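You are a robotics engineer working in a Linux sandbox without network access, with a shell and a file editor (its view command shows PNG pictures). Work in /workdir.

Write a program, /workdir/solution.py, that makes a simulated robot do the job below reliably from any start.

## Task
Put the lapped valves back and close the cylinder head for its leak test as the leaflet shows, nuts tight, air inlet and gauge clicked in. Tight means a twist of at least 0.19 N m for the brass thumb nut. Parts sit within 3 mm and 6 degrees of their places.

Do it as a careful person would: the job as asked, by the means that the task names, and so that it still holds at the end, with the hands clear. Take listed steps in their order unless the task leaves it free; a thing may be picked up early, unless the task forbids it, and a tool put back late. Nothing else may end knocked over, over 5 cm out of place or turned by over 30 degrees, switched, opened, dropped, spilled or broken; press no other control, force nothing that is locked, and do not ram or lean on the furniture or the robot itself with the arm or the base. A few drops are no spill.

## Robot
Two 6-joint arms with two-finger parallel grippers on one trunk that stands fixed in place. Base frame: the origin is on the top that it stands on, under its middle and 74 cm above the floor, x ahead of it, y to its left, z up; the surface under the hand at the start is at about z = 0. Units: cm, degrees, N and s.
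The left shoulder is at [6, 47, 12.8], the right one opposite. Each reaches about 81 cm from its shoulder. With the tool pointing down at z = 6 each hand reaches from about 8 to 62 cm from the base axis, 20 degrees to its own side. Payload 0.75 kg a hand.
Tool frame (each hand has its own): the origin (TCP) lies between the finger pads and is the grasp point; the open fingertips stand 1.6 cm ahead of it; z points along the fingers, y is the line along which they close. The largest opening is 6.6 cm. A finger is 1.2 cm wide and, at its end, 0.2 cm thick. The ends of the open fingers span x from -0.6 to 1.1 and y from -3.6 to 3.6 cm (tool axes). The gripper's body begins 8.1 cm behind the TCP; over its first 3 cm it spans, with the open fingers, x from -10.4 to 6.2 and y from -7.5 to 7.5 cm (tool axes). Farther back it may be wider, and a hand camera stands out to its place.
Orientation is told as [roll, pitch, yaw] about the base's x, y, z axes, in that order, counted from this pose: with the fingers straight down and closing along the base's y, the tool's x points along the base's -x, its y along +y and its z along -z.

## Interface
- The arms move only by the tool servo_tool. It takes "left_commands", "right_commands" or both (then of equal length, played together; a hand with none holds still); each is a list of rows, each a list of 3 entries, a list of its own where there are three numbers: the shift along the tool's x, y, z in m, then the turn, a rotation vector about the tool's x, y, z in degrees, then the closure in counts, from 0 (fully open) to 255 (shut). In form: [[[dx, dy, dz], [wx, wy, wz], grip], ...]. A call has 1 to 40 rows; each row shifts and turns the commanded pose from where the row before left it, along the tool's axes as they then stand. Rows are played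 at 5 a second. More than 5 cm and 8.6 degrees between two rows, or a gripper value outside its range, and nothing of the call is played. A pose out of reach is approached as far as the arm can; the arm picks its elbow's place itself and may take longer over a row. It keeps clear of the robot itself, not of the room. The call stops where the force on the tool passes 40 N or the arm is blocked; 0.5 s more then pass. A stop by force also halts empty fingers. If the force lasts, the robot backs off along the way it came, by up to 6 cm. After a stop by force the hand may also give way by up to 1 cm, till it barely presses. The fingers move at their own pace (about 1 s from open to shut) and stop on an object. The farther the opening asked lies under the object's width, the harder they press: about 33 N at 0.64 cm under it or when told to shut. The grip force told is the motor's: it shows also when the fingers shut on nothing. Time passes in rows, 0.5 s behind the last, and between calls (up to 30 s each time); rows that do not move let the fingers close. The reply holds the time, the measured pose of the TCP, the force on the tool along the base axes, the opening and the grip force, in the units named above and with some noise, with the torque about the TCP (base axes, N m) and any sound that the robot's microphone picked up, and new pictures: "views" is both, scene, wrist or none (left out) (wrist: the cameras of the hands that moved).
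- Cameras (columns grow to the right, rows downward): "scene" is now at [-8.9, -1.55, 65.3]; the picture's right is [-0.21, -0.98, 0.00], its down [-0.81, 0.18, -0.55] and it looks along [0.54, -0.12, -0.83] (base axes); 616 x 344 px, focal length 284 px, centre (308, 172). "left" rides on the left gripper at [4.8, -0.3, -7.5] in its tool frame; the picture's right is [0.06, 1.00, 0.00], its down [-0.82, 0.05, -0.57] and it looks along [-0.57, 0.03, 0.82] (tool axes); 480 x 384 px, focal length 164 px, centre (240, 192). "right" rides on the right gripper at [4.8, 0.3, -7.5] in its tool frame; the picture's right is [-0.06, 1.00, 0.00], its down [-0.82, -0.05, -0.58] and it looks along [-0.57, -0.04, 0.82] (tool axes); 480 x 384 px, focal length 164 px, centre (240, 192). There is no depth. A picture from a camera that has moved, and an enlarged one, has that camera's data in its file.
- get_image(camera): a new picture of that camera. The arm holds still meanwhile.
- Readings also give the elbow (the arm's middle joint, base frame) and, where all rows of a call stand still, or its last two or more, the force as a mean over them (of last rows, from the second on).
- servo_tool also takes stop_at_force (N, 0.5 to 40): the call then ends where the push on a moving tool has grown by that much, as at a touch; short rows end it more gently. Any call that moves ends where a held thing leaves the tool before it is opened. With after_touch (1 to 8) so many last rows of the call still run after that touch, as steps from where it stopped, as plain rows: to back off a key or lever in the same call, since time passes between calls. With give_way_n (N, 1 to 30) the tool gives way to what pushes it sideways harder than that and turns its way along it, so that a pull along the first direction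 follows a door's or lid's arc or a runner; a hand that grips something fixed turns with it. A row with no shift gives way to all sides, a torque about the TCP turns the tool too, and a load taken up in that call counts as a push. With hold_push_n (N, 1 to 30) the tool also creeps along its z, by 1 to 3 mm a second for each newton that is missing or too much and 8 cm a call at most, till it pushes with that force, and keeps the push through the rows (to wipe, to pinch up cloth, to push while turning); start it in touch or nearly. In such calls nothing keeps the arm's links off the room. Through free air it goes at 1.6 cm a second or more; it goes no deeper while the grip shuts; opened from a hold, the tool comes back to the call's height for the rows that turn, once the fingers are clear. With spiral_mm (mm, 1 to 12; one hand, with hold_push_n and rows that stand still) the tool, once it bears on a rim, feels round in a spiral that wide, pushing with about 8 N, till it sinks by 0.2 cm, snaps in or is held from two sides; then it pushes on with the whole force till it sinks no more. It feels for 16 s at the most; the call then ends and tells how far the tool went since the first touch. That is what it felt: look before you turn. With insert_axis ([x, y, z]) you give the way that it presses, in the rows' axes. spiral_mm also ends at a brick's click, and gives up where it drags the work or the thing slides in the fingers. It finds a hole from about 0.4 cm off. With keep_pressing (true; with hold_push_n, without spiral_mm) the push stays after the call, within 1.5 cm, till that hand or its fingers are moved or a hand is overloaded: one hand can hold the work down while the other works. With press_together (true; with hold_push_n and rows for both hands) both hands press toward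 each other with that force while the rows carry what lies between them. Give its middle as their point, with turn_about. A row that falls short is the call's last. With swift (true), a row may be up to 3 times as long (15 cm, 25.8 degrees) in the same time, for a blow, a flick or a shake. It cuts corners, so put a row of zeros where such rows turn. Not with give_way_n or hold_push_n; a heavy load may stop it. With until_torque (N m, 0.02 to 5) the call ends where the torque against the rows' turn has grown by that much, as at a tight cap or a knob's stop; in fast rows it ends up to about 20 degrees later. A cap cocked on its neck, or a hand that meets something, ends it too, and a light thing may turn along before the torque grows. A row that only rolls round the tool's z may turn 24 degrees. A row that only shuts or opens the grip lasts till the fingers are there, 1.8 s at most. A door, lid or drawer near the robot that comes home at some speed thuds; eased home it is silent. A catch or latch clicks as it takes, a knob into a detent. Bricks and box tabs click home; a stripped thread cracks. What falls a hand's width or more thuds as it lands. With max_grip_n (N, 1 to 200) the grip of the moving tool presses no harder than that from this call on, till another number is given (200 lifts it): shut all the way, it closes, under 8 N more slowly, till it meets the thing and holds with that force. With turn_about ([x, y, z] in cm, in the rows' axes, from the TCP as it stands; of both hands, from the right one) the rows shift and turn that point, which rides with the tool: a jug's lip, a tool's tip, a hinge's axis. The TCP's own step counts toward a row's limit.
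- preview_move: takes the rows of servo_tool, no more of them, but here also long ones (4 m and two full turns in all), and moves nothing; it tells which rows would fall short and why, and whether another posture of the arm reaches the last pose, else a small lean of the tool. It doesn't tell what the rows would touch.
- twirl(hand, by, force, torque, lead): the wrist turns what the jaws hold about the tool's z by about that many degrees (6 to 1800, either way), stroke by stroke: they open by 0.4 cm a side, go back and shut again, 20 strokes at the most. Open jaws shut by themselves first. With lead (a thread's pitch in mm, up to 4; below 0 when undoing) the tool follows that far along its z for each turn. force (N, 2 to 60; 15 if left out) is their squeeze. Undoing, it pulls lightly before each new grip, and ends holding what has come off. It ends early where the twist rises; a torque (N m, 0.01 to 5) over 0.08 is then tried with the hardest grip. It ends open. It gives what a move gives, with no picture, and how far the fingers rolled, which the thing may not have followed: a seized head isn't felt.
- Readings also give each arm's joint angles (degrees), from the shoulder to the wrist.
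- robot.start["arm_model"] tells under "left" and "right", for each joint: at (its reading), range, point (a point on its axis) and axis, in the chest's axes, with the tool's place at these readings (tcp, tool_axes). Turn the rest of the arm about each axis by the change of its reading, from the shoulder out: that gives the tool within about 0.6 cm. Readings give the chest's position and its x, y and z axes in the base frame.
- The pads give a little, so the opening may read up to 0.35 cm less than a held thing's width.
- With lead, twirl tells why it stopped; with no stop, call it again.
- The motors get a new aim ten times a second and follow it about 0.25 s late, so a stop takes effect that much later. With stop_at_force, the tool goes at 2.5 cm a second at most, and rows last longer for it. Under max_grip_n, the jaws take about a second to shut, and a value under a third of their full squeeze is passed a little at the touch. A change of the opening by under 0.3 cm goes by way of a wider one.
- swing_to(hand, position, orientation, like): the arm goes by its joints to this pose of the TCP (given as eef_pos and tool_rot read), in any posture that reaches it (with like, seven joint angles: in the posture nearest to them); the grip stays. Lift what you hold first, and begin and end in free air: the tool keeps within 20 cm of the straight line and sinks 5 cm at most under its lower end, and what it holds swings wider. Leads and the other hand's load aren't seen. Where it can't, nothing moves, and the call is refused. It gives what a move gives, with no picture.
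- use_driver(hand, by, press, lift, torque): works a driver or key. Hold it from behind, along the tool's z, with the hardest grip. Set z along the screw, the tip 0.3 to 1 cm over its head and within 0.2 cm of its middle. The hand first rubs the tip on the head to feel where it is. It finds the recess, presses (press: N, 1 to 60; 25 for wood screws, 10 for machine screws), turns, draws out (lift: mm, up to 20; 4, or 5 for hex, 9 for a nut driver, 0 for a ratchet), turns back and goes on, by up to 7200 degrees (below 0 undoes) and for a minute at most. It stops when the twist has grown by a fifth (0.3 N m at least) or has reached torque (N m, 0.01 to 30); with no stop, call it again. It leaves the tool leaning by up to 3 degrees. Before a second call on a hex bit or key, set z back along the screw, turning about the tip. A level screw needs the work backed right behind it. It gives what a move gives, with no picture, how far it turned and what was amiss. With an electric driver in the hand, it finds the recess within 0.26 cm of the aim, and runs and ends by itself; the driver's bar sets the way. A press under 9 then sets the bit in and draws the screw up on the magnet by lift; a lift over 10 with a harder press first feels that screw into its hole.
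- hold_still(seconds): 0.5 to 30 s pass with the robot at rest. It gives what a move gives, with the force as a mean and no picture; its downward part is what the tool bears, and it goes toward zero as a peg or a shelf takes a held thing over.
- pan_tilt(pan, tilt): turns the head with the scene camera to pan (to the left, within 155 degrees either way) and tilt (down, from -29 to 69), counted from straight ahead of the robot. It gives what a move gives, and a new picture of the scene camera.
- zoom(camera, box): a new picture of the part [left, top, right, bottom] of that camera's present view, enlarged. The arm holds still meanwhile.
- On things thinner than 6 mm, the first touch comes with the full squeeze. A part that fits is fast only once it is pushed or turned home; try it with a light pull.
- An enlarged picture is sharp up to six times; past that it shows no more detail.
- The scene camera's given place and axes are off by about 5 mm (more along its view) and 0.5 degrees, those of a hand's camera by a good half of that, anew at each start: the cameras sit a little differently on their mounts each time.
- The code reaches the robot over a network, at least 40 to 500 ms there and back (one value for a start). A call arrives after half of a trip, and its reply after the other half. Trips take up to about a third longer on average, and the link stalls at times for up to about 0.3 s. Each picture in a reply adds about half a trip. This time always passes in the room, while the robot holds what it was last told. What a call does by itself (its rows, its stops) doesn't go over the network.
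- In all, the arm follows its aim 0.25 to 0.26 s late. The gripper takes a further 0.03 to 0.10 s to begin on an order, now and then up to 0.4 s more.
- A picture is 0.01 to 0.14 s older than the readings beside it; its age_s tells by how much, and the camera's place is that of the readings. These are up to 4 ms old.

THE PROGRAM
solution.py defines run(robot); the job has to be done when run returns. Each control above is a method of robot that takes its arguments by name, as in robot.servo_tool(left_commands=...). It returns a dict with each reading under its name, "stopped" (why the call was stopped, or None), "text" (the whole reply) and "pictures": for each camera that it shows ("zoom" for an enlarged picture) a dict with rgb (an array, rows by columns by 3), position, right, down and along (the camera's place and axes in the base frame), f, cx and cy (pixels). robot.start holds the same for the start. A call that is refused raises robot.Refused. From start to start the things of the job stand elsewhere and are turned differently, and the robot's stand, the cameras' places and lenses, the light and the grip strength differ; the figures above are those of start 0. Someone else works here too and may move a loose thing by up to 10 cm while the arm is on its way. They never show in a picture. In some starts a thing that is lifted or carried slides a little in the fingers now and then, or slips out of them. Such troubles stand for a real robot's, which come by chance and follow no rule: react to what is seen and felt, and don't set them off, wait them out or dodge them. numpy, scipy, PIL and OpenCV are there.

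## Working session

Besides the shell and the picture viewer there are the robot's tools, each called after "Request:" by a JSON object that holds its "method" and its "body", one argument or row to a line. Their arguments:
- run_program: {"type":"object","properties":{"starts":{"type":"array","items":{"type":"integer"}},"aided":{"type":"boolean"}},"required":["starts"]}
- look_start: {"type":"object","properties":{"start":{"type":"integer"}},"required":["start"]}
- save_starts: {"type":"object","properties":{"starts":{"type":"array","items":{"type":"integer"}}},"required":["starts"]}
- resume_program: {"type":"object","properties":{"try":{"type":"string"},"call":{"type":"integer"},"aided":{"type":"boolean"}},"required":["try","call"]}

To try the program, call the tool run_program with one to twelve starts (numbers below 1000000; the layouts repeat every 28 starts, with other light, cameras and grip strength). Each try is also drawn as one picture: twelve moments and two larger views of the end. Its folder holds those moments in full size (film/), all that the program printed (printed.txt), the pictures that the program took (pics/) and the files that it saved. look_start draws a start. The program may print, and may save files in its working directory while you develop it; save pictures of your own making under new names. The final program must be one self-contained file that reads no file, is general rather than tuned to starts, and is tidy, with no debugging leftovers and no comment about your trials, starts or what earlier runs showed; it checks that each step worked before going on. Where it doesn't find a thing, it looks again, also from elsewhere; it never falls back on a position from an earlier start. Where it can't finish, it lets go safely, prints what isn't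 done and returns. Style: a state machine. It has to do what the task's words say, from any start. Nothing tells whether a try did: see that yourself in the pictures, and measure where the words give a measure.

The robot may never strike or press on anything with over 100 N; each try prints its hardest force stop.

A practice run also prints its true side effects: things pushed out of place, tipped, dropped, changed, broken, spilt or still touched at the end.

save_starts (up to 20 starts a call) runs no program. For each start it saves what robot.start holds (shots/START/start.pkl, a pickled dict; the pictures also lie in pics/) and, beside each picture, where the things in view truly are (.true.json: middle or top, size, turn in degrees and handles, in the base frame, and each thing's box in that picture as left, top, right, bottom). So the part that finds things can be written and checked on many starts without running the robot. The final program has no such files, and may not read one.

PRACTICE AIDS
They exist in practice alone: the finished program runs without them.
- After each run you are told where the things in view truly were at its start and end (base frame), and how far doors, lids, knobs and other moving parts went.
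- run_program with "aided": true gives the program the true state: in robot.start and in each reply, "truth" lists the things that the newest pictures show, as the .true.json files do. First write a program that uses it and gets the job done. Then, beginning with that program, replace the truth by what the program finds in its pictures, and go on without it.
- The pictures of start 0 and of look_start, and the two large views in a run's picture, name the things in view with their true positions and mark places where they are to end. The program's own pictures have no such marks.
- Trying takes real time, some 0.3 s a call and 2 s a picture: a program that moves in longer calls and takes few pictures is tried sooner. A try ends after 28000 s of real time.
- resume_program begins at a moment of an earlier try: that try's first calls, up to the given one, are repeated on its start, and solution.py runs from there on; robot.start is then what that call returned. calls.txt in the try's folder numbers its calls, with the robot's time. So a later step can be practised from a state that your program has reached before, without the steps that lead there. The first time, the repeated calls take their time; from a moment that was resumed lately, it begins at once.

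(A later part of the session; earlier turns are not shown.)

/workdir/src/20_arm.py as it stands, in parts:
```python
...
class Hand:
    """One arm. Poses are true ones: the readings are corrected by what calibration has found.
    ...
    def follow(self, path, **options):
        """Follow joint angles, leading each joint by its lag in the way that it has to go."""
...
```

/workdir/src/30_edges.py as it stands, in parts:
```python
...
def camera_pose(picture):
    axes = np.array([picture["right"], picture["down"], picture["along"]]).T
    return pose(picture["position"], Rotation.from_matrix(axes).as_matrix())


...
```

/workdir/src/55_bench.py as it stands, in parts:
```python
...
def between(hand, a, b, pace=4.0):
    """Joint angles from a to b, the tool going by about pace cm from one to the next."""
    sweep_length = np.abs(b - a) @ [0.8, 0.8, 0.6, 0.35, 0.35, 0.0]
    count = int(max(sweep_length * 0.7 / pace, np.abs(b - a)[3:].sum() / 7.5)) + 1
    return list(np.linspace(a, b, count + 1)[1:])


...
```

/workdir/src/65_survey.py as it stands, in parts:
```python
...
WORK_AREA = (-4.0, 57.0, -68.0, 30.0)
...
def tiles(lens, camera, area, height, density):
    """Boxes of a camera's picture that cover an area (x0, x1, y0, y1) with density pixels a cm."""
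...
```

```bash
cd /workdir; cat src/65_survey.py src/80_plan.py dev/sk.py
```

```text
# --------------------------------------------------------------------------------------------
# Overviews: enlarged pictures joined into one that looks straight down
# --------------------------------------------------------------------------------------------

WORK_AREA = (-4.0, 57.0, -68.0, 30.0)
STRAIGHT_DOWN = np.array([-EY, -EX, -EZ]).T


def lens_matrix(picture):
    return np.array([[picture["f"], 0, picture["cx"] - 0.5], [0, picture["f"], picture["cy"] - 0.5], [0, 0, 1]])


def tiles(lens, camera, area, height, density):
    """Boxes of a camera's picture that cover an area (x0, x1, y0, y1) with density pixels a cm."""
    size = np.array(lens["rgb"].shape[1::-1], float)
    x, y = np.meshgrid(np.linspace(*area[:2], 40), np.linspace(*area[2:], 40))
    local = apply(inverse(camera), np.c_[x.ravel(), y.ravel(), np.full(x.size, height)])
    local = local[local[:, 2] > 1]
    pixels = lens["f"] * local[:, :2] / local[:, 2:] + [lens["cx"], lens["cy"]]
    inside = ((pixels > 0) & (pixels < size)).all(1)
    pixels, depths, boxes = pixels[inside], local[inside, 2], []
    top, bottom = (pixels[:, 1].min(), pixels[:, 1].max()) if len(pixels) else (0, 0)
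    while top < bottom - 2:
        depth = depths[np.abs(pixels[:, 1] - top) < size[1] / 4].mean()
        span = size / np.clip(density * depth / lens["f"], 1, 6)
        top = min(top, size[1] - span[1])
        columns = pixels[np.abs(pixels[:, 1] - top - span[1] / 2) < span[1] / 2 + 2, 0]
        count = max(int(np.ceil(np.ptp(columns) / (0.98 * span[0]) - 0.15)), 1)
        middles = (columns.min() + columns.max()) / 2 + (np.arange(count) - (count - 1) / 2) * 0.98 * span[0]
        for left in np.clip(middles - span[0] / 2, 0, size[0] - span[0]):
            boxes.append([left, top, min(left + span[0], size[0]), min(top + span[1], size[1])])
        top += 0.97 * span[1] if top + span[1] < size[1] else size[1]
    return boxes


def mosaic(pictures, camera, area, height, density):
    """One view, straight down from the camera's place, of an area at this height."""
    eye, size = camera[:3, 3], (int(density * (area[3] - area[2])), int(density * (area[1] - area[0])))
    whole = {"f": density * (eye[2] - height), "cx": density * (area[3] - eye[1]), "cy": density * (area[1] - eye[0])}
    total, weight = np.zeros((size[1], size[0], 3), np.float32), np.zeros((size[1], size[0]), np.float32)
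    for picture in pictures:
        warp = lens_matrix(picture) @ camera[:3, :3].T @ STRAIGHT_DOWN @ np.linalg.inv(lens_matrix(whole))
        inner = np.pad(np.ones(np.array(picture["rgb"].shape[:2]) - 2, np.float32), 1)
        rgb, share = (cv2.warpPerspective(image, warp, size, flags=cv2.INTER_LINEAR | cv2.WARP_INVERSE_MAP)
                      for image in (picture["rgb"], inner))
        share = (share > 0.99).astype(np.float32)
        total += rgb * share[..., None]
        weight += share
    whole["rgb"] = np.rint(total / np.maximum(weight, 1)[..., None]).astype(np.uint8)
    return View(whole, pose(eye, STRAIGHT_DOWN), cv2.dilate((weight == 0).astype(np.uint8), np.ones((7, 7))))
# --------------------------------------------------------------------------------------------
# Planning: which hand takes a thing, and how, so that it can also put it in its place
# --------------------------------------------------------------------------------------------


class Seat:
    """Where a part goes, in the head's frame.

    The other values are heights over that place: where the part is lined up, where it first
    meets what guides it, and how low it must be brought before it may be let go.
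    """

    def __init__(self, name, kind, position, hover, entry, enough):
        self.name, self.kind, self.pose = name, kind, pose(position)
        self.hover, self.entry, self.enough = hover, entry, enough


SEATS = ([Seat("large valve", LARGE, (1.35, 0.3, -7.6), 7.4, 4.0, 3.3),
          Seat("small valve", SMALL, (-1.25, 0.3, -7.6), 7.4, 4.0, 3.3)]
         + [Seat(f"dowel {k + 1}", DOWELS, (x, y, -0.7), 3.7, 3.3, 2.4) for k, (x, y) in enumerate(DOWEL_STUDS)]
         + [Seat("seal", SEALS, (0, 0, 0), 3.05, 2.6, 0.7), Seat("plate", PLATES, (0, 0, 0.3), 2.8, 2.3, 0.0)]
         + [Seat(f"thumb nut {k + 1}", NUTS, (x, y, 1.5), 1.5, 1.1, 0.6) for k, (x, y) in enumerate(STUDS)]
         + [Seat("air inlet", INLETS, (*PORTS[0], 1.95), 1.55, 1.15, 0.0),
            Seat("gauge", GAUGES, (*PORTS[1], 1.95), 1.55, 1.15, 0.0)])
LOOK_BACK, READY_BACK = 6.0, 1.5


def backed(tool, distance):
    return tool @ pose([0, 0, -distance])


def open_gap(width):
    return min(width + 1.4, FULL_GAP)


def passage_cost(hand, stops, obstacles):
    """What it costs to pass through these (tool pose, gap); None where that cannot be done."""
    joints = [hand.joints_for(tool) for tool, _ in stops]
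    margin = min(joint_margin(q) for q in joints)
    if margin < 3 or np.abs(np.diff(joints, axis=0)).max(initial=0) > 45:
        return None
    free = 2.5
    for q, (_, gap) in zip(joints, stops):
        free = min(free, arm_clearance(hand, q, gap, obstacles, floor=-0.1))
        if free < 0.12:
            return None
    wrist = (joints[0][3] / 110) ** 2 + (joints[0][5] / 220) ** 2
    return 4 * max(0.7 - free, 0) + 0.2 * max(1.5 - free, 0) + 0.08 * max(15 - margin, 0) + wrist


def take_cost(hand, thing, hold, obstacles):
    tool, gap = thing.pose @ hold.tool, open_gap(hold.width)
    if thing.kind.shape.distance(apply(hold.tool, finger_points(hold.width + 0.5))).min() < 0.08:
        return None
    stops = [(tool, gap), (backed(tool, 1.5), gap), (backed(tool, 3.5), gap), (backed(tool, LOOK_BACK), FULL_GAP),
             (shifted(tool, 2 * EZ), hold.width)]
    return passage_cost(hand, stops, obstacles)


def best_fitting(hand, seat, grip, width, bench):
    """The cheapest way to seat a part that has the tool at pose grip: (cost, spin, lowest height)."""
    obstacles, best = bench.obstacles(), None
    for spin in range(0, 360, 15) if seat.kind.round else (0,):
        tool = bench.head @ seat.pose @ flat(0, 0, 0, spin) @ grip

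        def at(height, gap):
            return shifted(tool, EZ * height), gap

        for lowest in np.linspace(0, seat.enough, int(seat.enough / 0.3) + 1 + (seat.enough > 0)):
            stops = [at(lowest, width + 0.7), at(seat.entry, width), at(seat.hover + 1.5, width),
                     (backed(at(lowest, 0)[0], 2), width + 0.7)]
            cost = passage_cost(hand, stops, obstacles)
            if cost is not None and (best is None or cost + 0.7 * lowest < best[0]):
                best = cost + 0.7 * lowest, spin, lowest
            if cost is not None and cost < 1.5 or best is not None and 0.7 * lowest > best[0]:
                break
    return best


def direct_plan(hands, thing, seat, bench):
    """The cheapest (cost, hand, hold) that takes the thing straight to its seat, or None."""
    obstacles, kind, best, fittings = bench.obstacles(thing), thing.kind, None, {}
    options = [(hold.cost + ((hold.style[1] - kind.best_lean) / 25) ** 2 + (hand.side == "left"), hand, hold)
               for hold in kind.holds(thing.pose) if abs(hold.style[1]) < 85 for hand in hands]
    for cost, hand, hold in sorted(options, key=lambda option: option[0]):
        if best is not None and cost + min(fitting[0] for fitting in fittings.values() if fitting) >= best[0]:
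            break
        key = hand.side, hold.style if kind.round else id(hold)
        taking = take_cost(hand, thing, hold, obstacles) if fittings.get(key, True) else None
        if taking is None:
            continue
        if key not in fittings:
            fittings[key] = best_fitting(hand, seat, hold.tool, hold.width, bench)
        if fittings[key] and (best is None or cost + taking + fittings[key][0] < best[0]):
            best = cost + taking + fittings[key][0], hand, hold
    return best
TRUTH0=[{'name': 'large lapped valve', 'centre': [8.8, -13.3, 0.7], 'yaw': -26.0, 'tilt': 82}, {'name': 'small lapped valve', 'centre': [13.6, -4.0, 0.6], 'yaw': -72.0, 'tilt': 83}, {'name': 'hollow dowel', 'centre': [14.8, -15.7, 1.0], 'yaw': 46.0, 'tilt': 0}, {'name': 'hollow dowel', 'centre': [31.6, -24.6, 1.0], 'yaw': 115.0, 'tilt': 0}, {'name': 'red rubber seal', 'centre': [37.5, 8.8, 1.4], 'yaw': -70.0, 'tilt': 0}, {'name': 'blue test plate', 'centre': [44.9, -36.4, 1.4], 'yaw': 127.0, 'tilt': 0}, {'name': 'brass thumb nut', 'centre': [7.1, -30.8, 1.6], 'yaw': -78.0, 'tilt': 0}, {'name': 'brass thumb nut', 'centre': [13.3, -36.4, 1.6], 'yaw': 76.0, 'tilt': 0}, {'name': 'brass thumb nut', 'centre': [49.3, -14.9, 1.6], 'yaw': -113.0, 'tilt': 0}, {'name': 'brass thumb nut', 'centre': [39.7, -21.3, 1.6], 'yaw': -100.0, 'tilt': 0}, {'name': 'yellow air inlet', 'centre': [37.0, -26.7, 2.2], 'yaw': 5.0, 'tilt': 0}, {'name': 'pressure gauge', 'centre': [19.7, -21.6, 2.5], 'yaw': 121.0, 'tilt': 0}, {'name': 'long reflector', 'centre': [36.5, 39.4, 1.0], 'yaw': -90.0, 'tilt': 0}, {'name': 'nut board', 'centre': [27.3, -34.6, 0.9], 'yaw': -90.0, 'tilt': 0}, {'name': 'orange indicator bulb', 'centre': [30.5, 27.0, 2.9], 'yaw': -90.0, 'tilt': 0}, {'name': 'black lamp surround',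 'centre': [46.5, 46.0, 0.7], 'yaw': -90.0, 'tilt': 0}]
KINDS={'large lapped valve':LARGE,'small lapped valve':SMALL,'hollow dowel':DOWELS,'red rubber seal':SEALS,'blue test plate':PLATES,'brass thumb nut':NUTS,'yellow air inlet':INLETS,'pressure gauge':GAUGES,'nut board':NUT_BOARDS,'valve block':VALVE_BLOCKS,'seal rest':SEAL_RESTS}
def from_truth(x,axis=None):
    k=KINDS.get(x['name'])
    if k is None: return None
    c=np.array(x['centre']); R=turn(EZ*(x['yaw']+90))
    if k.round:
        R=np.eye(3)
        if x['tilt']>5: R=turn(EZ*(x['yaw']-90 if axis is None else axis))@turn(EY*x['tilt'])
    return Thing(k,pose(c-R@k.middle,R))
ER={'right':[-0.46,0.17,-0.83,1.61,-1.67,-3.49,0.03,-0.25,0.3,-0.08,0.08,0.18,0.17,-0.26,0.22,0.25,-0.79,-0.08,-0.11],
    'left':[-0.41,-0.08,0.32,1.45,2.21,-2.17,0.02,0.13,0.11,-0.01,0.31,0.04,-0.33,0.08,0.14,0.02,0.89,-0.19,0.11]}
DRAW=[]
def show(tag,view,items):
    m=(255*(view.rgb/255.)**0.8).astype(np.uint8)
    m[view.hidden>0]=(m[view.hidden>0]*0.8+np.array([0,0,30])).astype(np.uint8)
    cols=[(0,255,0),(255,0,255),(0,255,255),(255,255,0),(255,0,0)]
    for k,(shape,T) in enumerate(items):
        for u in outline(shape,T,view)[1]:
            cv2.circle(m,tuple(int(v) for v in np.rint(u*16)),10,cols[k%5],-1,cv2.LINE_AA,4)
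    cv2.imwrite('d%03d_%s.jpg'%(len(DRAW),tag),m[...,::-1],[cv2.IMWRITE_JPEG_QUALITY,88]); DRAW.append(tag)
def resting(thing,slide,lift=0.08,tip=1.5,swing=8):
    return leeway((slide,slide,lift),(tip,tip,swing),pose(thing.kind.middle,thing.pose[:3,:3].T))
def take(hand,thing,hold,bench):
    kind=thing.kind; tool=thing.pose@hold.tool
    hand.grip=0
    hand.follow(route(hand,hand.joints_for(backed(tool,LOOK_BACK)),bench.obstacles()))
    v1=snapshot(hand,surround(apply(thing.pose,kind.corners),1.5))
    T,sh=locate(kind.shape,[thing.pose],[v1],resting(thing,1.5),1.5)
    print(' look',T[:3,3]-thing.pose[:3,3],turn_of(T@inverse(thing.pose)),'%.2f'%sh); show('look',v1,[(kind.shape,T)])
    tool=T@hold.tool
    hand.grip=int(255*(1-open_gap(hold.width)/FULL_GAP))
    hand.line(backed(tool,2.0))
    v2=snapshot(hand,surround(apply(T,kind.corners),0.7))
    T2,sh=locate(kind.shape,[T],[v1,v2],resting(thing,1.5),0.3)
    print(' look2',T2[:3,3]-T[:3,3],turn_of(T2@inverse(T)),'%.2f'%sh); show('look2',v2,[(kind.shape,T2)])
    tool=T2@hold.tool
    hand.line(tool,1.2)
    c=apply(inverse(hold.tool),hold.centre)
    print(' at',apply(hand.tool,c)-apply(tool,c),difference(hand.tool,tool)[3:])
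    hand.set_gap(0)
    load=Thing(kind,inverse(hand.tool)@T2)
    load.pose=shifted(load.pose,-EY*apply(load.pose,hold.centre)[1])
    print(' gap %.2f of %.2f'%(hand.gap,hold.width),hand.reply[hand.side+'_grip_force'],hand.force)
    bench.loose.remove(thing)
    return load
def see_load(hand,load,hold,tag='held'):
    kind=load.kind; guess=hand.tool@load.pose
    v=snapshot(hand,surround(apply(guess,kind.corners),0.8)); guess=hand.tool@load.pose
    frame=pose(hold.centre,load.pose[:3,:3].T)
    loose=kind in (LARGE,SMALL)
    K=leeway((0.1,0.1,0.06),(6,12,6) if loose else (1,2,1),frame)
    guesses=[guess]+([guess@frame@pose(rotation=turn(np.array(w)))@inverse(frame) for w in ((0,8,0),(0,-8,0),(5,0,5),(-5,0,-5))] if loose else [])
    T,sh=locate(kind.shape,guesses,[v],K,0.5)
    new=inverse(hand.tool)@T
    print(' %s'%tag,apply(new,hold.centre)-apply(load.pose,hold.centre),turn_of(new@inverse(load.pose)),'%.2f'%sh,'gap',hand.gap); show(tag,v,[(kind.shape,T)])
    load.pose=new
def see_site(hand,bench,load):
    v=snapshot(hand,surround(apply(bench.head,DECK.piece[0]),0.5))
    shape=Group([bench.assembly()],[(load.kind.shape,inverse(bench.head)@hand.tool@load.pose)] if load else [])
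    T,sh=locate(shape,[bench.head],[v],leeway(0.2,0.4),0.4,2)
    print(' site',difference(bench.head,T),'%.2f'%sh,len(outline(shape,T,v)[0])); show('site',v,[(shape,T)])
    return T
def aligned(hand,load,target):
    if load.kind.round:
        now=hand.tool@load.pose
        target=pose(target[:3,3],turn_between(now[:3,2],target[:3,2])@now[:3,:3])
    return target@inverse(load.pose)
def state(hand,load,target,tag):
    now=hand.tool@load.pose
    print('  %s'%tag,apply(inverse(target),now[:3,3]),'tilt %.1f'%angle_between(now[:3,2],target[:3,2]),'F',hand.force,'gap',hand.gap,hand.reply['stopped'],hand.reply.get('sound'),hand.reply['clock'])
def line_up(hand,load,hold,seat,bench):
    cost,spin,lowest=best_fitting(hand,seat,inverse(load.pose),hold.width,bench)
    tool=bench.head@seat.pose@flat(0,0,seat.hover+0.8,spin)@inverse(load.pose)
    hand.follow(route(hand,hand.joints_for(tool),bench.obstacles(),load))
    see_load(hand,load,hold)
    site=see_site(hand,bench,load); target=site@seat.pose
    hand.line(aligned(hand,load,shifted(target,EZ*seat.hover)))
    state(hand,load,target,'hover')
    foot=load.pose[:3,3]; sl=hand.slopes(foot)[:,1]
    goal=target[:3,3]+EZ*seat.entry+sl/sl[2]*(apply(hand.tool,foot)[2]-target[2,3]-seat.entry)
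    hand.trim(foot,goal,0.05)
    state(hand,load,target,'trim')
    return target,lowest
def sink(hand,load,target,height):
    foot=load.pose[:3,3]; sl=hand.slopes(foot)[2,1]
    hand.inch(np.eye(6)[1]*(target[2,3]+height-apply(hand.tool,foot)[2])/sl)
def tell(rb,names):
    r=rb.get_image(camera='scene')
    for x in r.get('truth',[]):
        if any(n in x['name'] for n in names) and x.get('centre',[0,0,0])[2]>4: print('  TRUTH',x['name'],x.get('centre'),x.get('tilt'),x.get('yaw'))
def let_go(hand,load,hold,bench):
    hand.set_gap(min(hold.width+0.7,FULL_GAP))
    hand.line(shifted(backed(hand.tool,2.5),EZ*1.5))
def put(hand,load,hold,seat,bench):
    target,lowest=line_up(hand,load,hold,seat,bench)
    sink(hand,load,target,seat.entry-0.6); state(hand,load,target,'sunk')
    hand.line(aligned(hand,load,shifted(target,EZ*lowest)),0.6); state(hand,load,target,'down to %.2f'%lowest)
    see_load(hand,load,hold,'low')
    let_go(hand,load,hold,bench)
    bench.fitted.append(Thing(seat.kind,seat.pose))
    see_site(hand,bench,None)
def setup(robot):
    rb=Rec(robot); bench=Bench()
    if 'right' not in rb.start.get('pictures',{}): rb.start=dict(rb.start,pictures={s:rb.get_image(camera=s)['pictures'][s] for s in ('right',)})
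    hands={s:Hand(rb,s) for s in ('right','left')}
    for s in hands: hands[s].errors[:]=ER[s]
    bench.head=pose([28.3,-15.22,10.2])
    for h in hands.values(): h.errors[16:]+=[0.11,0,-0.05]
    bench.loose=[t for t in map(from_truth,TRUTH0) if t]
    return rb,bench,hands
def still(hand,n=3,**k):
    r=hand.robot.servo_tool(**{hand.side+'_commands':[[[0,0,0],[0,0,0],hand.grip]]*n},**k)
    hand.note(r,False); hand.lose_track(); return r
def said(r): return [l for l in r['text'].split('\n') if not any(l.startswith(a) for a in ('left','right_','right ','chest','head','clock'))]

def put2(hand,load,hold,seat,bench,lowest=None,aside=None):
    cost,spin,low=best_fitting(hand,seat,inverse(load.pose),hold.width,bench)
    lowest=low if lowest is None else lowest
    tool=bench.head@seat.pose@flat(0,0,seat.hover+0.6,spin)@inverse(load.pose)
    hand.follow(route(hand,hand.joints_for(tool if aside is None else shifted(tool,aside)),bench.obstacles(),load))
    see_load(hand,load,hold)
    site=see_site(hand,bench,load); target=site@seat.pose
    if aside is not None: hand.line(tool)
    for off in [(0,0),(0.1,0),(-0.1,0),(0,0.1),(0,-0.1)]:
        hand.line(aligned(hand,load,shifted(target,[*off,seat.hover])))
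        foot=load.pose[:3,3]; sl=hand.slopes(foot)[:,1]
        goal=target[:3,3]+[*off,seat.entry]+sl/sl[2]*(apply(hand.tool,foot)[2]-target[2,3]-seat.entry)
        hand.trim(foot,goal,0.045)
        state(hand,load,target,'trim')
        sink(hand,load,target,seat.entry-0.6); state(hand,load,target,'sunk')
        if apply(hand.tool,foot)[2]-target[2,3]<seat.entry-0.4 or seat.kind is NUTS: break
        sink(hand,load,target,apply(hand.tool,foot)[2]-target[2,3]-0.3); state(hand,load,target,'more')
        if apply(hand.tool,foot)[2]-target[2,3]<seat.entry-0.4: break
        hand.line(shifted(hand.tool,EZ*0.9))
        see_load(hand,load,hold)
    return target,lowest
def lower(hand,load,target,h):
    hand.line(aligned(hand,load,shifted(target,EZ*h)),0.5); state(hand,load,target,'down to %.2f'%h)
def look(hand,bench,tag):
    v=snapshot(hand,surround(apply(bench.head,DECK.piece[0]),0.8)); show(tag,v,[])

def done(bench,seats):
    for seat in seats:
        bench.loose.remove(next(t for t in bench.loose if t.kind is seat.kind)); bench.fitted.append(Thing(seat.kind,seat.pose))
def rehome(hand):
    hand.lose_track(); hand.follow([hand.q+np.array([2,-3,-2,2,2,2.])]); hand.follow([hand.q-np.array([1,-1,-1,1,1,1.])]); hand.follow([hand.q+np.array([1,-1,-1,1,1,1.])])
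```

```bash
cd /workdir; cat dev/x.sh dev/rec.py dev/e12.py dev/m12.py dev/lib.py dev/truth.py dev/e10.py dev/e11.py dev/e8.py; ls runs; ls runs/025_start28; du -sh runs; df -h . | tail -1
```

```text
#!/bin/bash
# build an experiment: src + recorder + given files
cd /workdir; (for f in src/*.py; do cat $f; echo; echo; done; cat dev/rec.py; cat "$@") > solution.py; python3 -m py_compile solution.py
import pickle, time
np.set_printoptions(precision=2,suppress=True,linewidth=160)
class Rec:
    def __init__(s,robot): s.r=robot; s.log=[]; s.start=robot.start; s.Refused=robot.Refused; s.last=robot.start; s.tag=None; s.extra={}
    def __getattr__(s,n):
        def f(**k):
            r=getattr(s.r,n)(**k)
            if 'clock' in r: s.last=r
            s.log.append((n,s.tag,k,r,{a:b for a,b in s.last.items() if a not in('pictures','text')}))
            return r
        return f
    def zoomat(s,cam,c,z,tag=None):
        W,H=(616,344) if cam=='scene' else (480,384)
        w=W/z;h=H/z; s.tag=tag
        x=min(max(c[0]-w/2,0),W-w);y=min(max(c[1]-h/2,0),H-h)
        r=s.zoom(camera=cam,box=[x,y,min(x+w,W),min(y+h,H)])['pictures']['zoom']; s.tag=None
        return r
    def save(s): pickle.dump((s.start,s.log),open('log.pkl','wb')); pickle.dump(s.extra,open('extra.pkl','wb'))
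def tool_pose(p,r): return pose(p,Rotation.from_euler('xyz',r,degrees=True).as_matrix()@TOOL_DOWN)
def jmove(H,T):
    q=H.joints_for(T); n=int(np.abs(q-H.q).max()/6)+1
    return H.follow([H.q+(q-H.q)*k/n for k in range(1,n+1)])
def run(robot):
    t0=time.time(); hands={s:Hand(robot,s) for s in ('right','left')}
    for s,a in (('right',-40),('left',25)):
        H=hands[s]; H.follow(between(H,H.q,np.array([a,-22,88,0,110,0.]),6))
    r=robot.pan_tilt(pan=-18,tilt=54); lens=r['pictures']['scene']; cam=camera_pose(lens); out=[]; tr={}
    for b in tiles(lens,cam,WORK_AREA,0,15):
        z=robot.zoom(camera='scene',box=[float(v) for v in b]); out.append(z['pictures']['zoom'])
        for x in z.get('truth',[])+r.get('truth',[])+robot.start.get('truth',[]): tr[x['name'],tuple(x.get('centre',x.get('top',[])))]=x
    pickle.dump((lens,out,list(tr.values())),open('tiles.pkl','wb')); print(len(out),time.time()-t0)
from lib import *
def scene(s,density=14,height=0):
    lens,out,tr=pickle.load(open(sorted(glob.glob('/workdir/runs/*_start%d/tiles.pkl'%s))[-1],'rb'))
    return mosaic(out,camera_pose(lens),WORK_AREA,height,density),tr
if __name__=='__main__':
    ims=[draw(scene(int(s))[0],[],1,0.8) for s in sys.argv[2:]]
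    mont(ims,2 if len(ims)>1 else 1,'../v/a.png',float(sys.argv[1]))
import glob,sys
sys.path.insert(0,'/workdir/dev')
from logv import *
from truth import truth
import json,time
np.set_printoptions(precision=2,suppress=True,linewidth=170)
for _f in sorted(glob.glob('/workdir/src/*.py')): exec(compile(open(_f).read(),_f,'exec'))
def draw(view,items,scale=1,gamma=0.8):
    m=(255*(view.rgb/255.)**gamma).astype(np.uint8)
    m[view.hidden>0]=(m[view.hidden>0]*0.7+np.array([0,0,50])).astype(np.uint8)
    m=cv2.resize(m,None,fx=scale,fy=scale,interpolation=cv2.INTER_CUBIC)
    cols=[(0,255,0),(255,0,255),(0,255,255),(255,255,0),(255,0,0)]
    for k,(shape,T) in enumerate(items):
        for u in outline(shape,T,view)[1]:
            cv2.circle(m,tuple(int(v) for v in np.rint(((u+.5)*scale-.5)*16)),12,cols[k%5],-1,cv2.LINE_AA,4)
    return m
def crop(m,c,w,h=None):
    h=h or w
    return cv2.getRectSubPix(m,(int(w),int(h)),(float(c[0]),float(c[1])))
def bundle(make,params,obs,free,reaches=(4,3,2,2),prior=None,verbose=True):
    """make(params)->shape; obs: list of [views, pose, spread, expected]; refines params in `free` and poses"""
    params=dict(params); p0=dict(params)
    for reach in reaches:
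        shape=make(params); n=len(free)
        H=np.diag([1/(prior or {}).get(k,0.2)**2 for k in free]); b=H@np.array([p0[k]-params[k] for k in free])
        alts=[make({**params,k:params[k]+1e-3}) for k in free]; sh=[]
        for o in obs:
            views,T,spread,exp=o
            T,share=fit(shape,T,views,spread,(reach,reach),exp); o[1]=T; sh.append(share)
            A=np.zeros((n+6,n+6)); g=np.zeros(n+6)
            for v in views:
                pts,pix,nor,sg=outline(shape,T,v)
                if len(pts)==0: continue
                off,w,J=edge_terms(shape,T,v,reach)
                eye=apply(inverse(T),v.eye)
                cols=[]
                for a in alts:
                    ap=a.edges(eye)[0]; D=((ap[None]-pts[:,None])**2).sum(-1); idx=D.argmin(1)
                    cols.append(((v.project(apply(T,ap[idx]))-pix)*nor).sum(1)/1e-3*(D.min(1)<(4e-3)**2))
                Jp=np.stack(cols,1)
                w=w/(1+(off/(0.4*reach))**2)**2; JJ=np.hstack([Jp,J])
                A+=JJ.T@(w[:,None]*JJ); g+=JJ.T@(w*off)
            K=np.diag(1/np.array(spread,float)**2); A[n:,n:]+=K; g[n:]+=K@difference(T,exp)
            Ci=np.linalg.inv(A[n:,n:]); H+=A[:n,:n]-A[:n,n:]@Ci@A[n:,:n]; b+=g[:n]-A[:n,n:]@Ci@g[n:]
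        d=np.linalg.solve(H,b)
        for k,x in zip(free,d): params[k]+=x
        if verbose: print('reach',reach,'share %.3f'%np.mean(sh),'max step %.3f'%np.abs(d).max())
    return params,dict(zip(free,np.sqrt(np.diag(np.linalg.inv(H)))))

class _R: pass
def hand_for(run,side='right',errors=None):
    r=_R(); r.start=load(run)[0]; H=Hand(r,side)
    if errors is not None: H.errors[:]=errors
    return H
E0=np.r_[-0.87,-0.34,-0.37,1.71,-1.59,-3.55,-0.07,0.48,-0.36,0.1,0.07,0.16,0.23,-0.22,0.3,0.16,-1.0,0,0]
def wview(H,p): return View(p,H.tool_at(H.picture_joints(p))@H.mount())
def along(p,axis): return pose(p,turn_between(EZ,axis))
import json,pickle,glob
def truth(s):
    out={}
    for c in ('scene','right','left'):
        for x in json.load(open(f'/workdir/shots/{s}/pics/000_{c}.true.json'))['things']:
            out[(x['name'],tuple(x.get('centre',x.get('top',[]))))]=x
    return list(out.values())
def counts(gap): return int(np.clip(round(255*(1-gap/FULL_GAP)+2),0,255))
def run(robot):
    rb,bench,hands=setup(robot); hand=hands['right']
    hand.grip=255; hand.command=hand.q+np.array([0,0.0,-0.45,0,0,0])
    target=bench.head@SEATS[6].pose
    def roll(angle,grip,pre=None,**k):
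        n=int(abs(angle)/23.9)+1
        rows=([[[0,0,0],[0,0,0],pre]] if pre is not None else [])+[[[0,0,0],[0,0,angle/n],grip]]*n
        t=hand.reply['clock']; r=rb.servo_tool(right_commands=rows,**k); hand.note(r,False); hand.grip=grip
        if r['stopped']: hand.command=hand.q.copy()
        else: hand.command[5]+=angle
        print(' roll %d'%angle,'q5 %.1f'%hand.q[5],'tip',apply(inverse(target),apply(hand.tool,[0,0,1.6])),'F',hand.force,'T',r['right_torque'],'gap',hand.gap,r['right_grip_force'],'%.1fs'%(r['clock']-t),said(r))
        return r
    def nut():
        r=rb.get_image(camera='right')
        print('   ',[(x['centre'],x['yaw']) for x in r['truth'] if 'thumb' in x['name'] and x['centre'][2]>10])
    try:
        nut()
        roll(160-hand.q[5],255); nut()
        for k in range(9):
            roll(-160-hand.command[5],counts(3.0),counts(3.0),swift=bool(k%2))
            if k==0:
                hand.line(pose(target[:3,3]+EZ*(2.35+1.6),turn_between(hand.tool[:3,2],-EZ)@hand.tool[:3,:3]))
            r=roll(160-hand.command[5],counts(2.0),counts(2.0),until_torque=0.15); nut()
            if r['stopped']: break
        for k in range(5):
            r=roll(4,counts(2.0) if k<3 else 255); nut()
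    finally: rb.save()
def run(robot):
    rb,bench,hands=setup(robot); hand=hands['right']
    try:
        done(bench,SEATS[2:6]); bench.fitted.append(Thing(NUTS,SEATS[6].pose))
        bench.loose=[t for t in bench.loose if t.kind is not NUTS or t.pose[0,3]<20]
        hand.lose_track(); hand.set_gap(3.5); hand.line(shifted(hand.tool,EZ*4)); rehome(hand)
        for seat in SEATS[10:]:
            th=next(t for t in bench.loose if t.kind is seat.kind)
            cost,hand,hold=direct_plan([hand],th,seat,bench); print(seat.name,np.array(hold.style[0]),hold.style[1:],hand.reply['clock'])
            load=take(hand,th,hold,bench)
            if hand.gap<1: return
            target,lowest=put2(hand,load,hold,seat,bench)
            for h in (0.3,0.0,-0.3,-0.6,-0.9,-1.2):
                lower(hand,load,target,h); print('    ',said(hand.reply))
                if 'click' in hand.reply['text']: break
            see_load(hand,load,hold,'low')
            for k in range(3):
                sink(hand,load,target,apply(hand.tool,load.pose[:3,3])[2]-target[2,3]+0.25); state(hand,load,target,'pull'); print('    ',said(hand.reply))
            let_go(hand,load,hold,bench)
            bench.fitted.append(Thing(seat.kind,seat.pose))
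            see_site(hand,bench,None)
        hand.follow(route(hand,np.array([0,-20,90,0,100,0.]),bench.obstacles()))
        tell(rb,['inlet','gauge','plate'])
    finally: rb.save()
def run(robot):
    rb,bench,hands=setup(robot); hand=hands['right']
    global PAD_MIDDLE
    PAD_MIDDLE=0.05
    try:
        done(bench,SEATS[2:6]); rehome(hand)
        for seat in SEATS[6:7]:
            th=[t for t in bench.loose if t.kind is seat.kind][3]
            hold=Hold(np.array([0,0,2.6]),60,0,0.55,2.4,0)
            load=take(hand,th,hold,bench); print(load.pose)
            if hand.gap<1:
                hand.set_gap(4); th=[t for t in bench.loose if t.kind is seat.kind][2]
                load=take(hand,th,hold,bench); print(load.pose)
            if hand.gap<1: return
            target,lowest=put2(hand,load,hold,seat,bench)
            see_load(hand,load,hold,'low')
            for k in range(6):
                r=rb.twirl(hand='right',by=360,force=15,torque=0.25,lead=1.25)
                hand.note(r,False); hand.lose_track(); state(hand,load,target,'twirl'); print('   ',said(r),hand.q)
                v=snapshot(hand,surround(apply(target,NUTS.corners),1.0)); show('nut',v,[(NUT,target)])
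                tell(rb,['nut'])
                if r['stopped'] and 'twist' in r['stopped']: break
    finally: rb.save()
003_start0
004_start0
006_start0
007_start0
008_start0
009_start0
010_start0
011_start0
012_start0
013_start0
014_start0
015_start0
016_start0
017_start0
018_start0
019_start0
020_start0
021_start0
022_start0
023_start0
024_start0
025_start28
025_start29
025_start30
025_start31
calls.txt
film
film.png
pics
printed.txt
solution.py
tiles.pkl
330M	runs
/dev/vda        252G  1.8G   80G   3% /
```

View /workdir/start0/pics/000_scene.png

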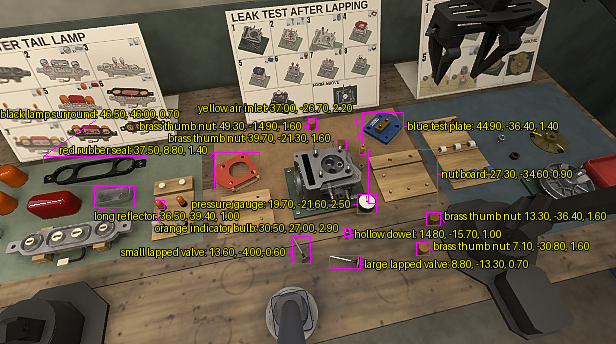

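```bash
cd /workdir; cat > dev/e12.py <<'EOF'
def run(robot):
    t0=time.time(); hands={s:Hand(robot,s) for s in ('right','left')}
    for s,a in (('right',-40),('left',25)):
        H=hands[s]; H.follow(between(H,H.q,np.array([a,-22,88,0,110,0.]),6))
    r=robot.pan_tilt(pan=-18,tilt=54); lens=r['pictures']['scene']; cam=camera_pose(lens); out=[]; tr={}
    for b in tiles(lens,cam,WORK_AREA,0,15):
        z=robot.zoom(camera='scene',box=[float(v) for v in b]); out.append(z['pictures']['zoom'])
        for x in z.get('truth',[])+r.get('truth',[])+robot.start.get('truth',[]): tr[x['name'],tuple(x.get('centre',x.get('top',[])))]=x
    pickle.dump((lens,out,list(tr.values())),open('tiles.pkl','wb'))
EOF
dev/x.sh dev/e12.py; ls runs/003_start0/pics | head -30; ls pics v | head -40
```

```text
pics:

v:
a.png
b.png
s0.png
s10.png
s20.pngls: cannot access 'runs/003_start0/pics': No such file or directory
```

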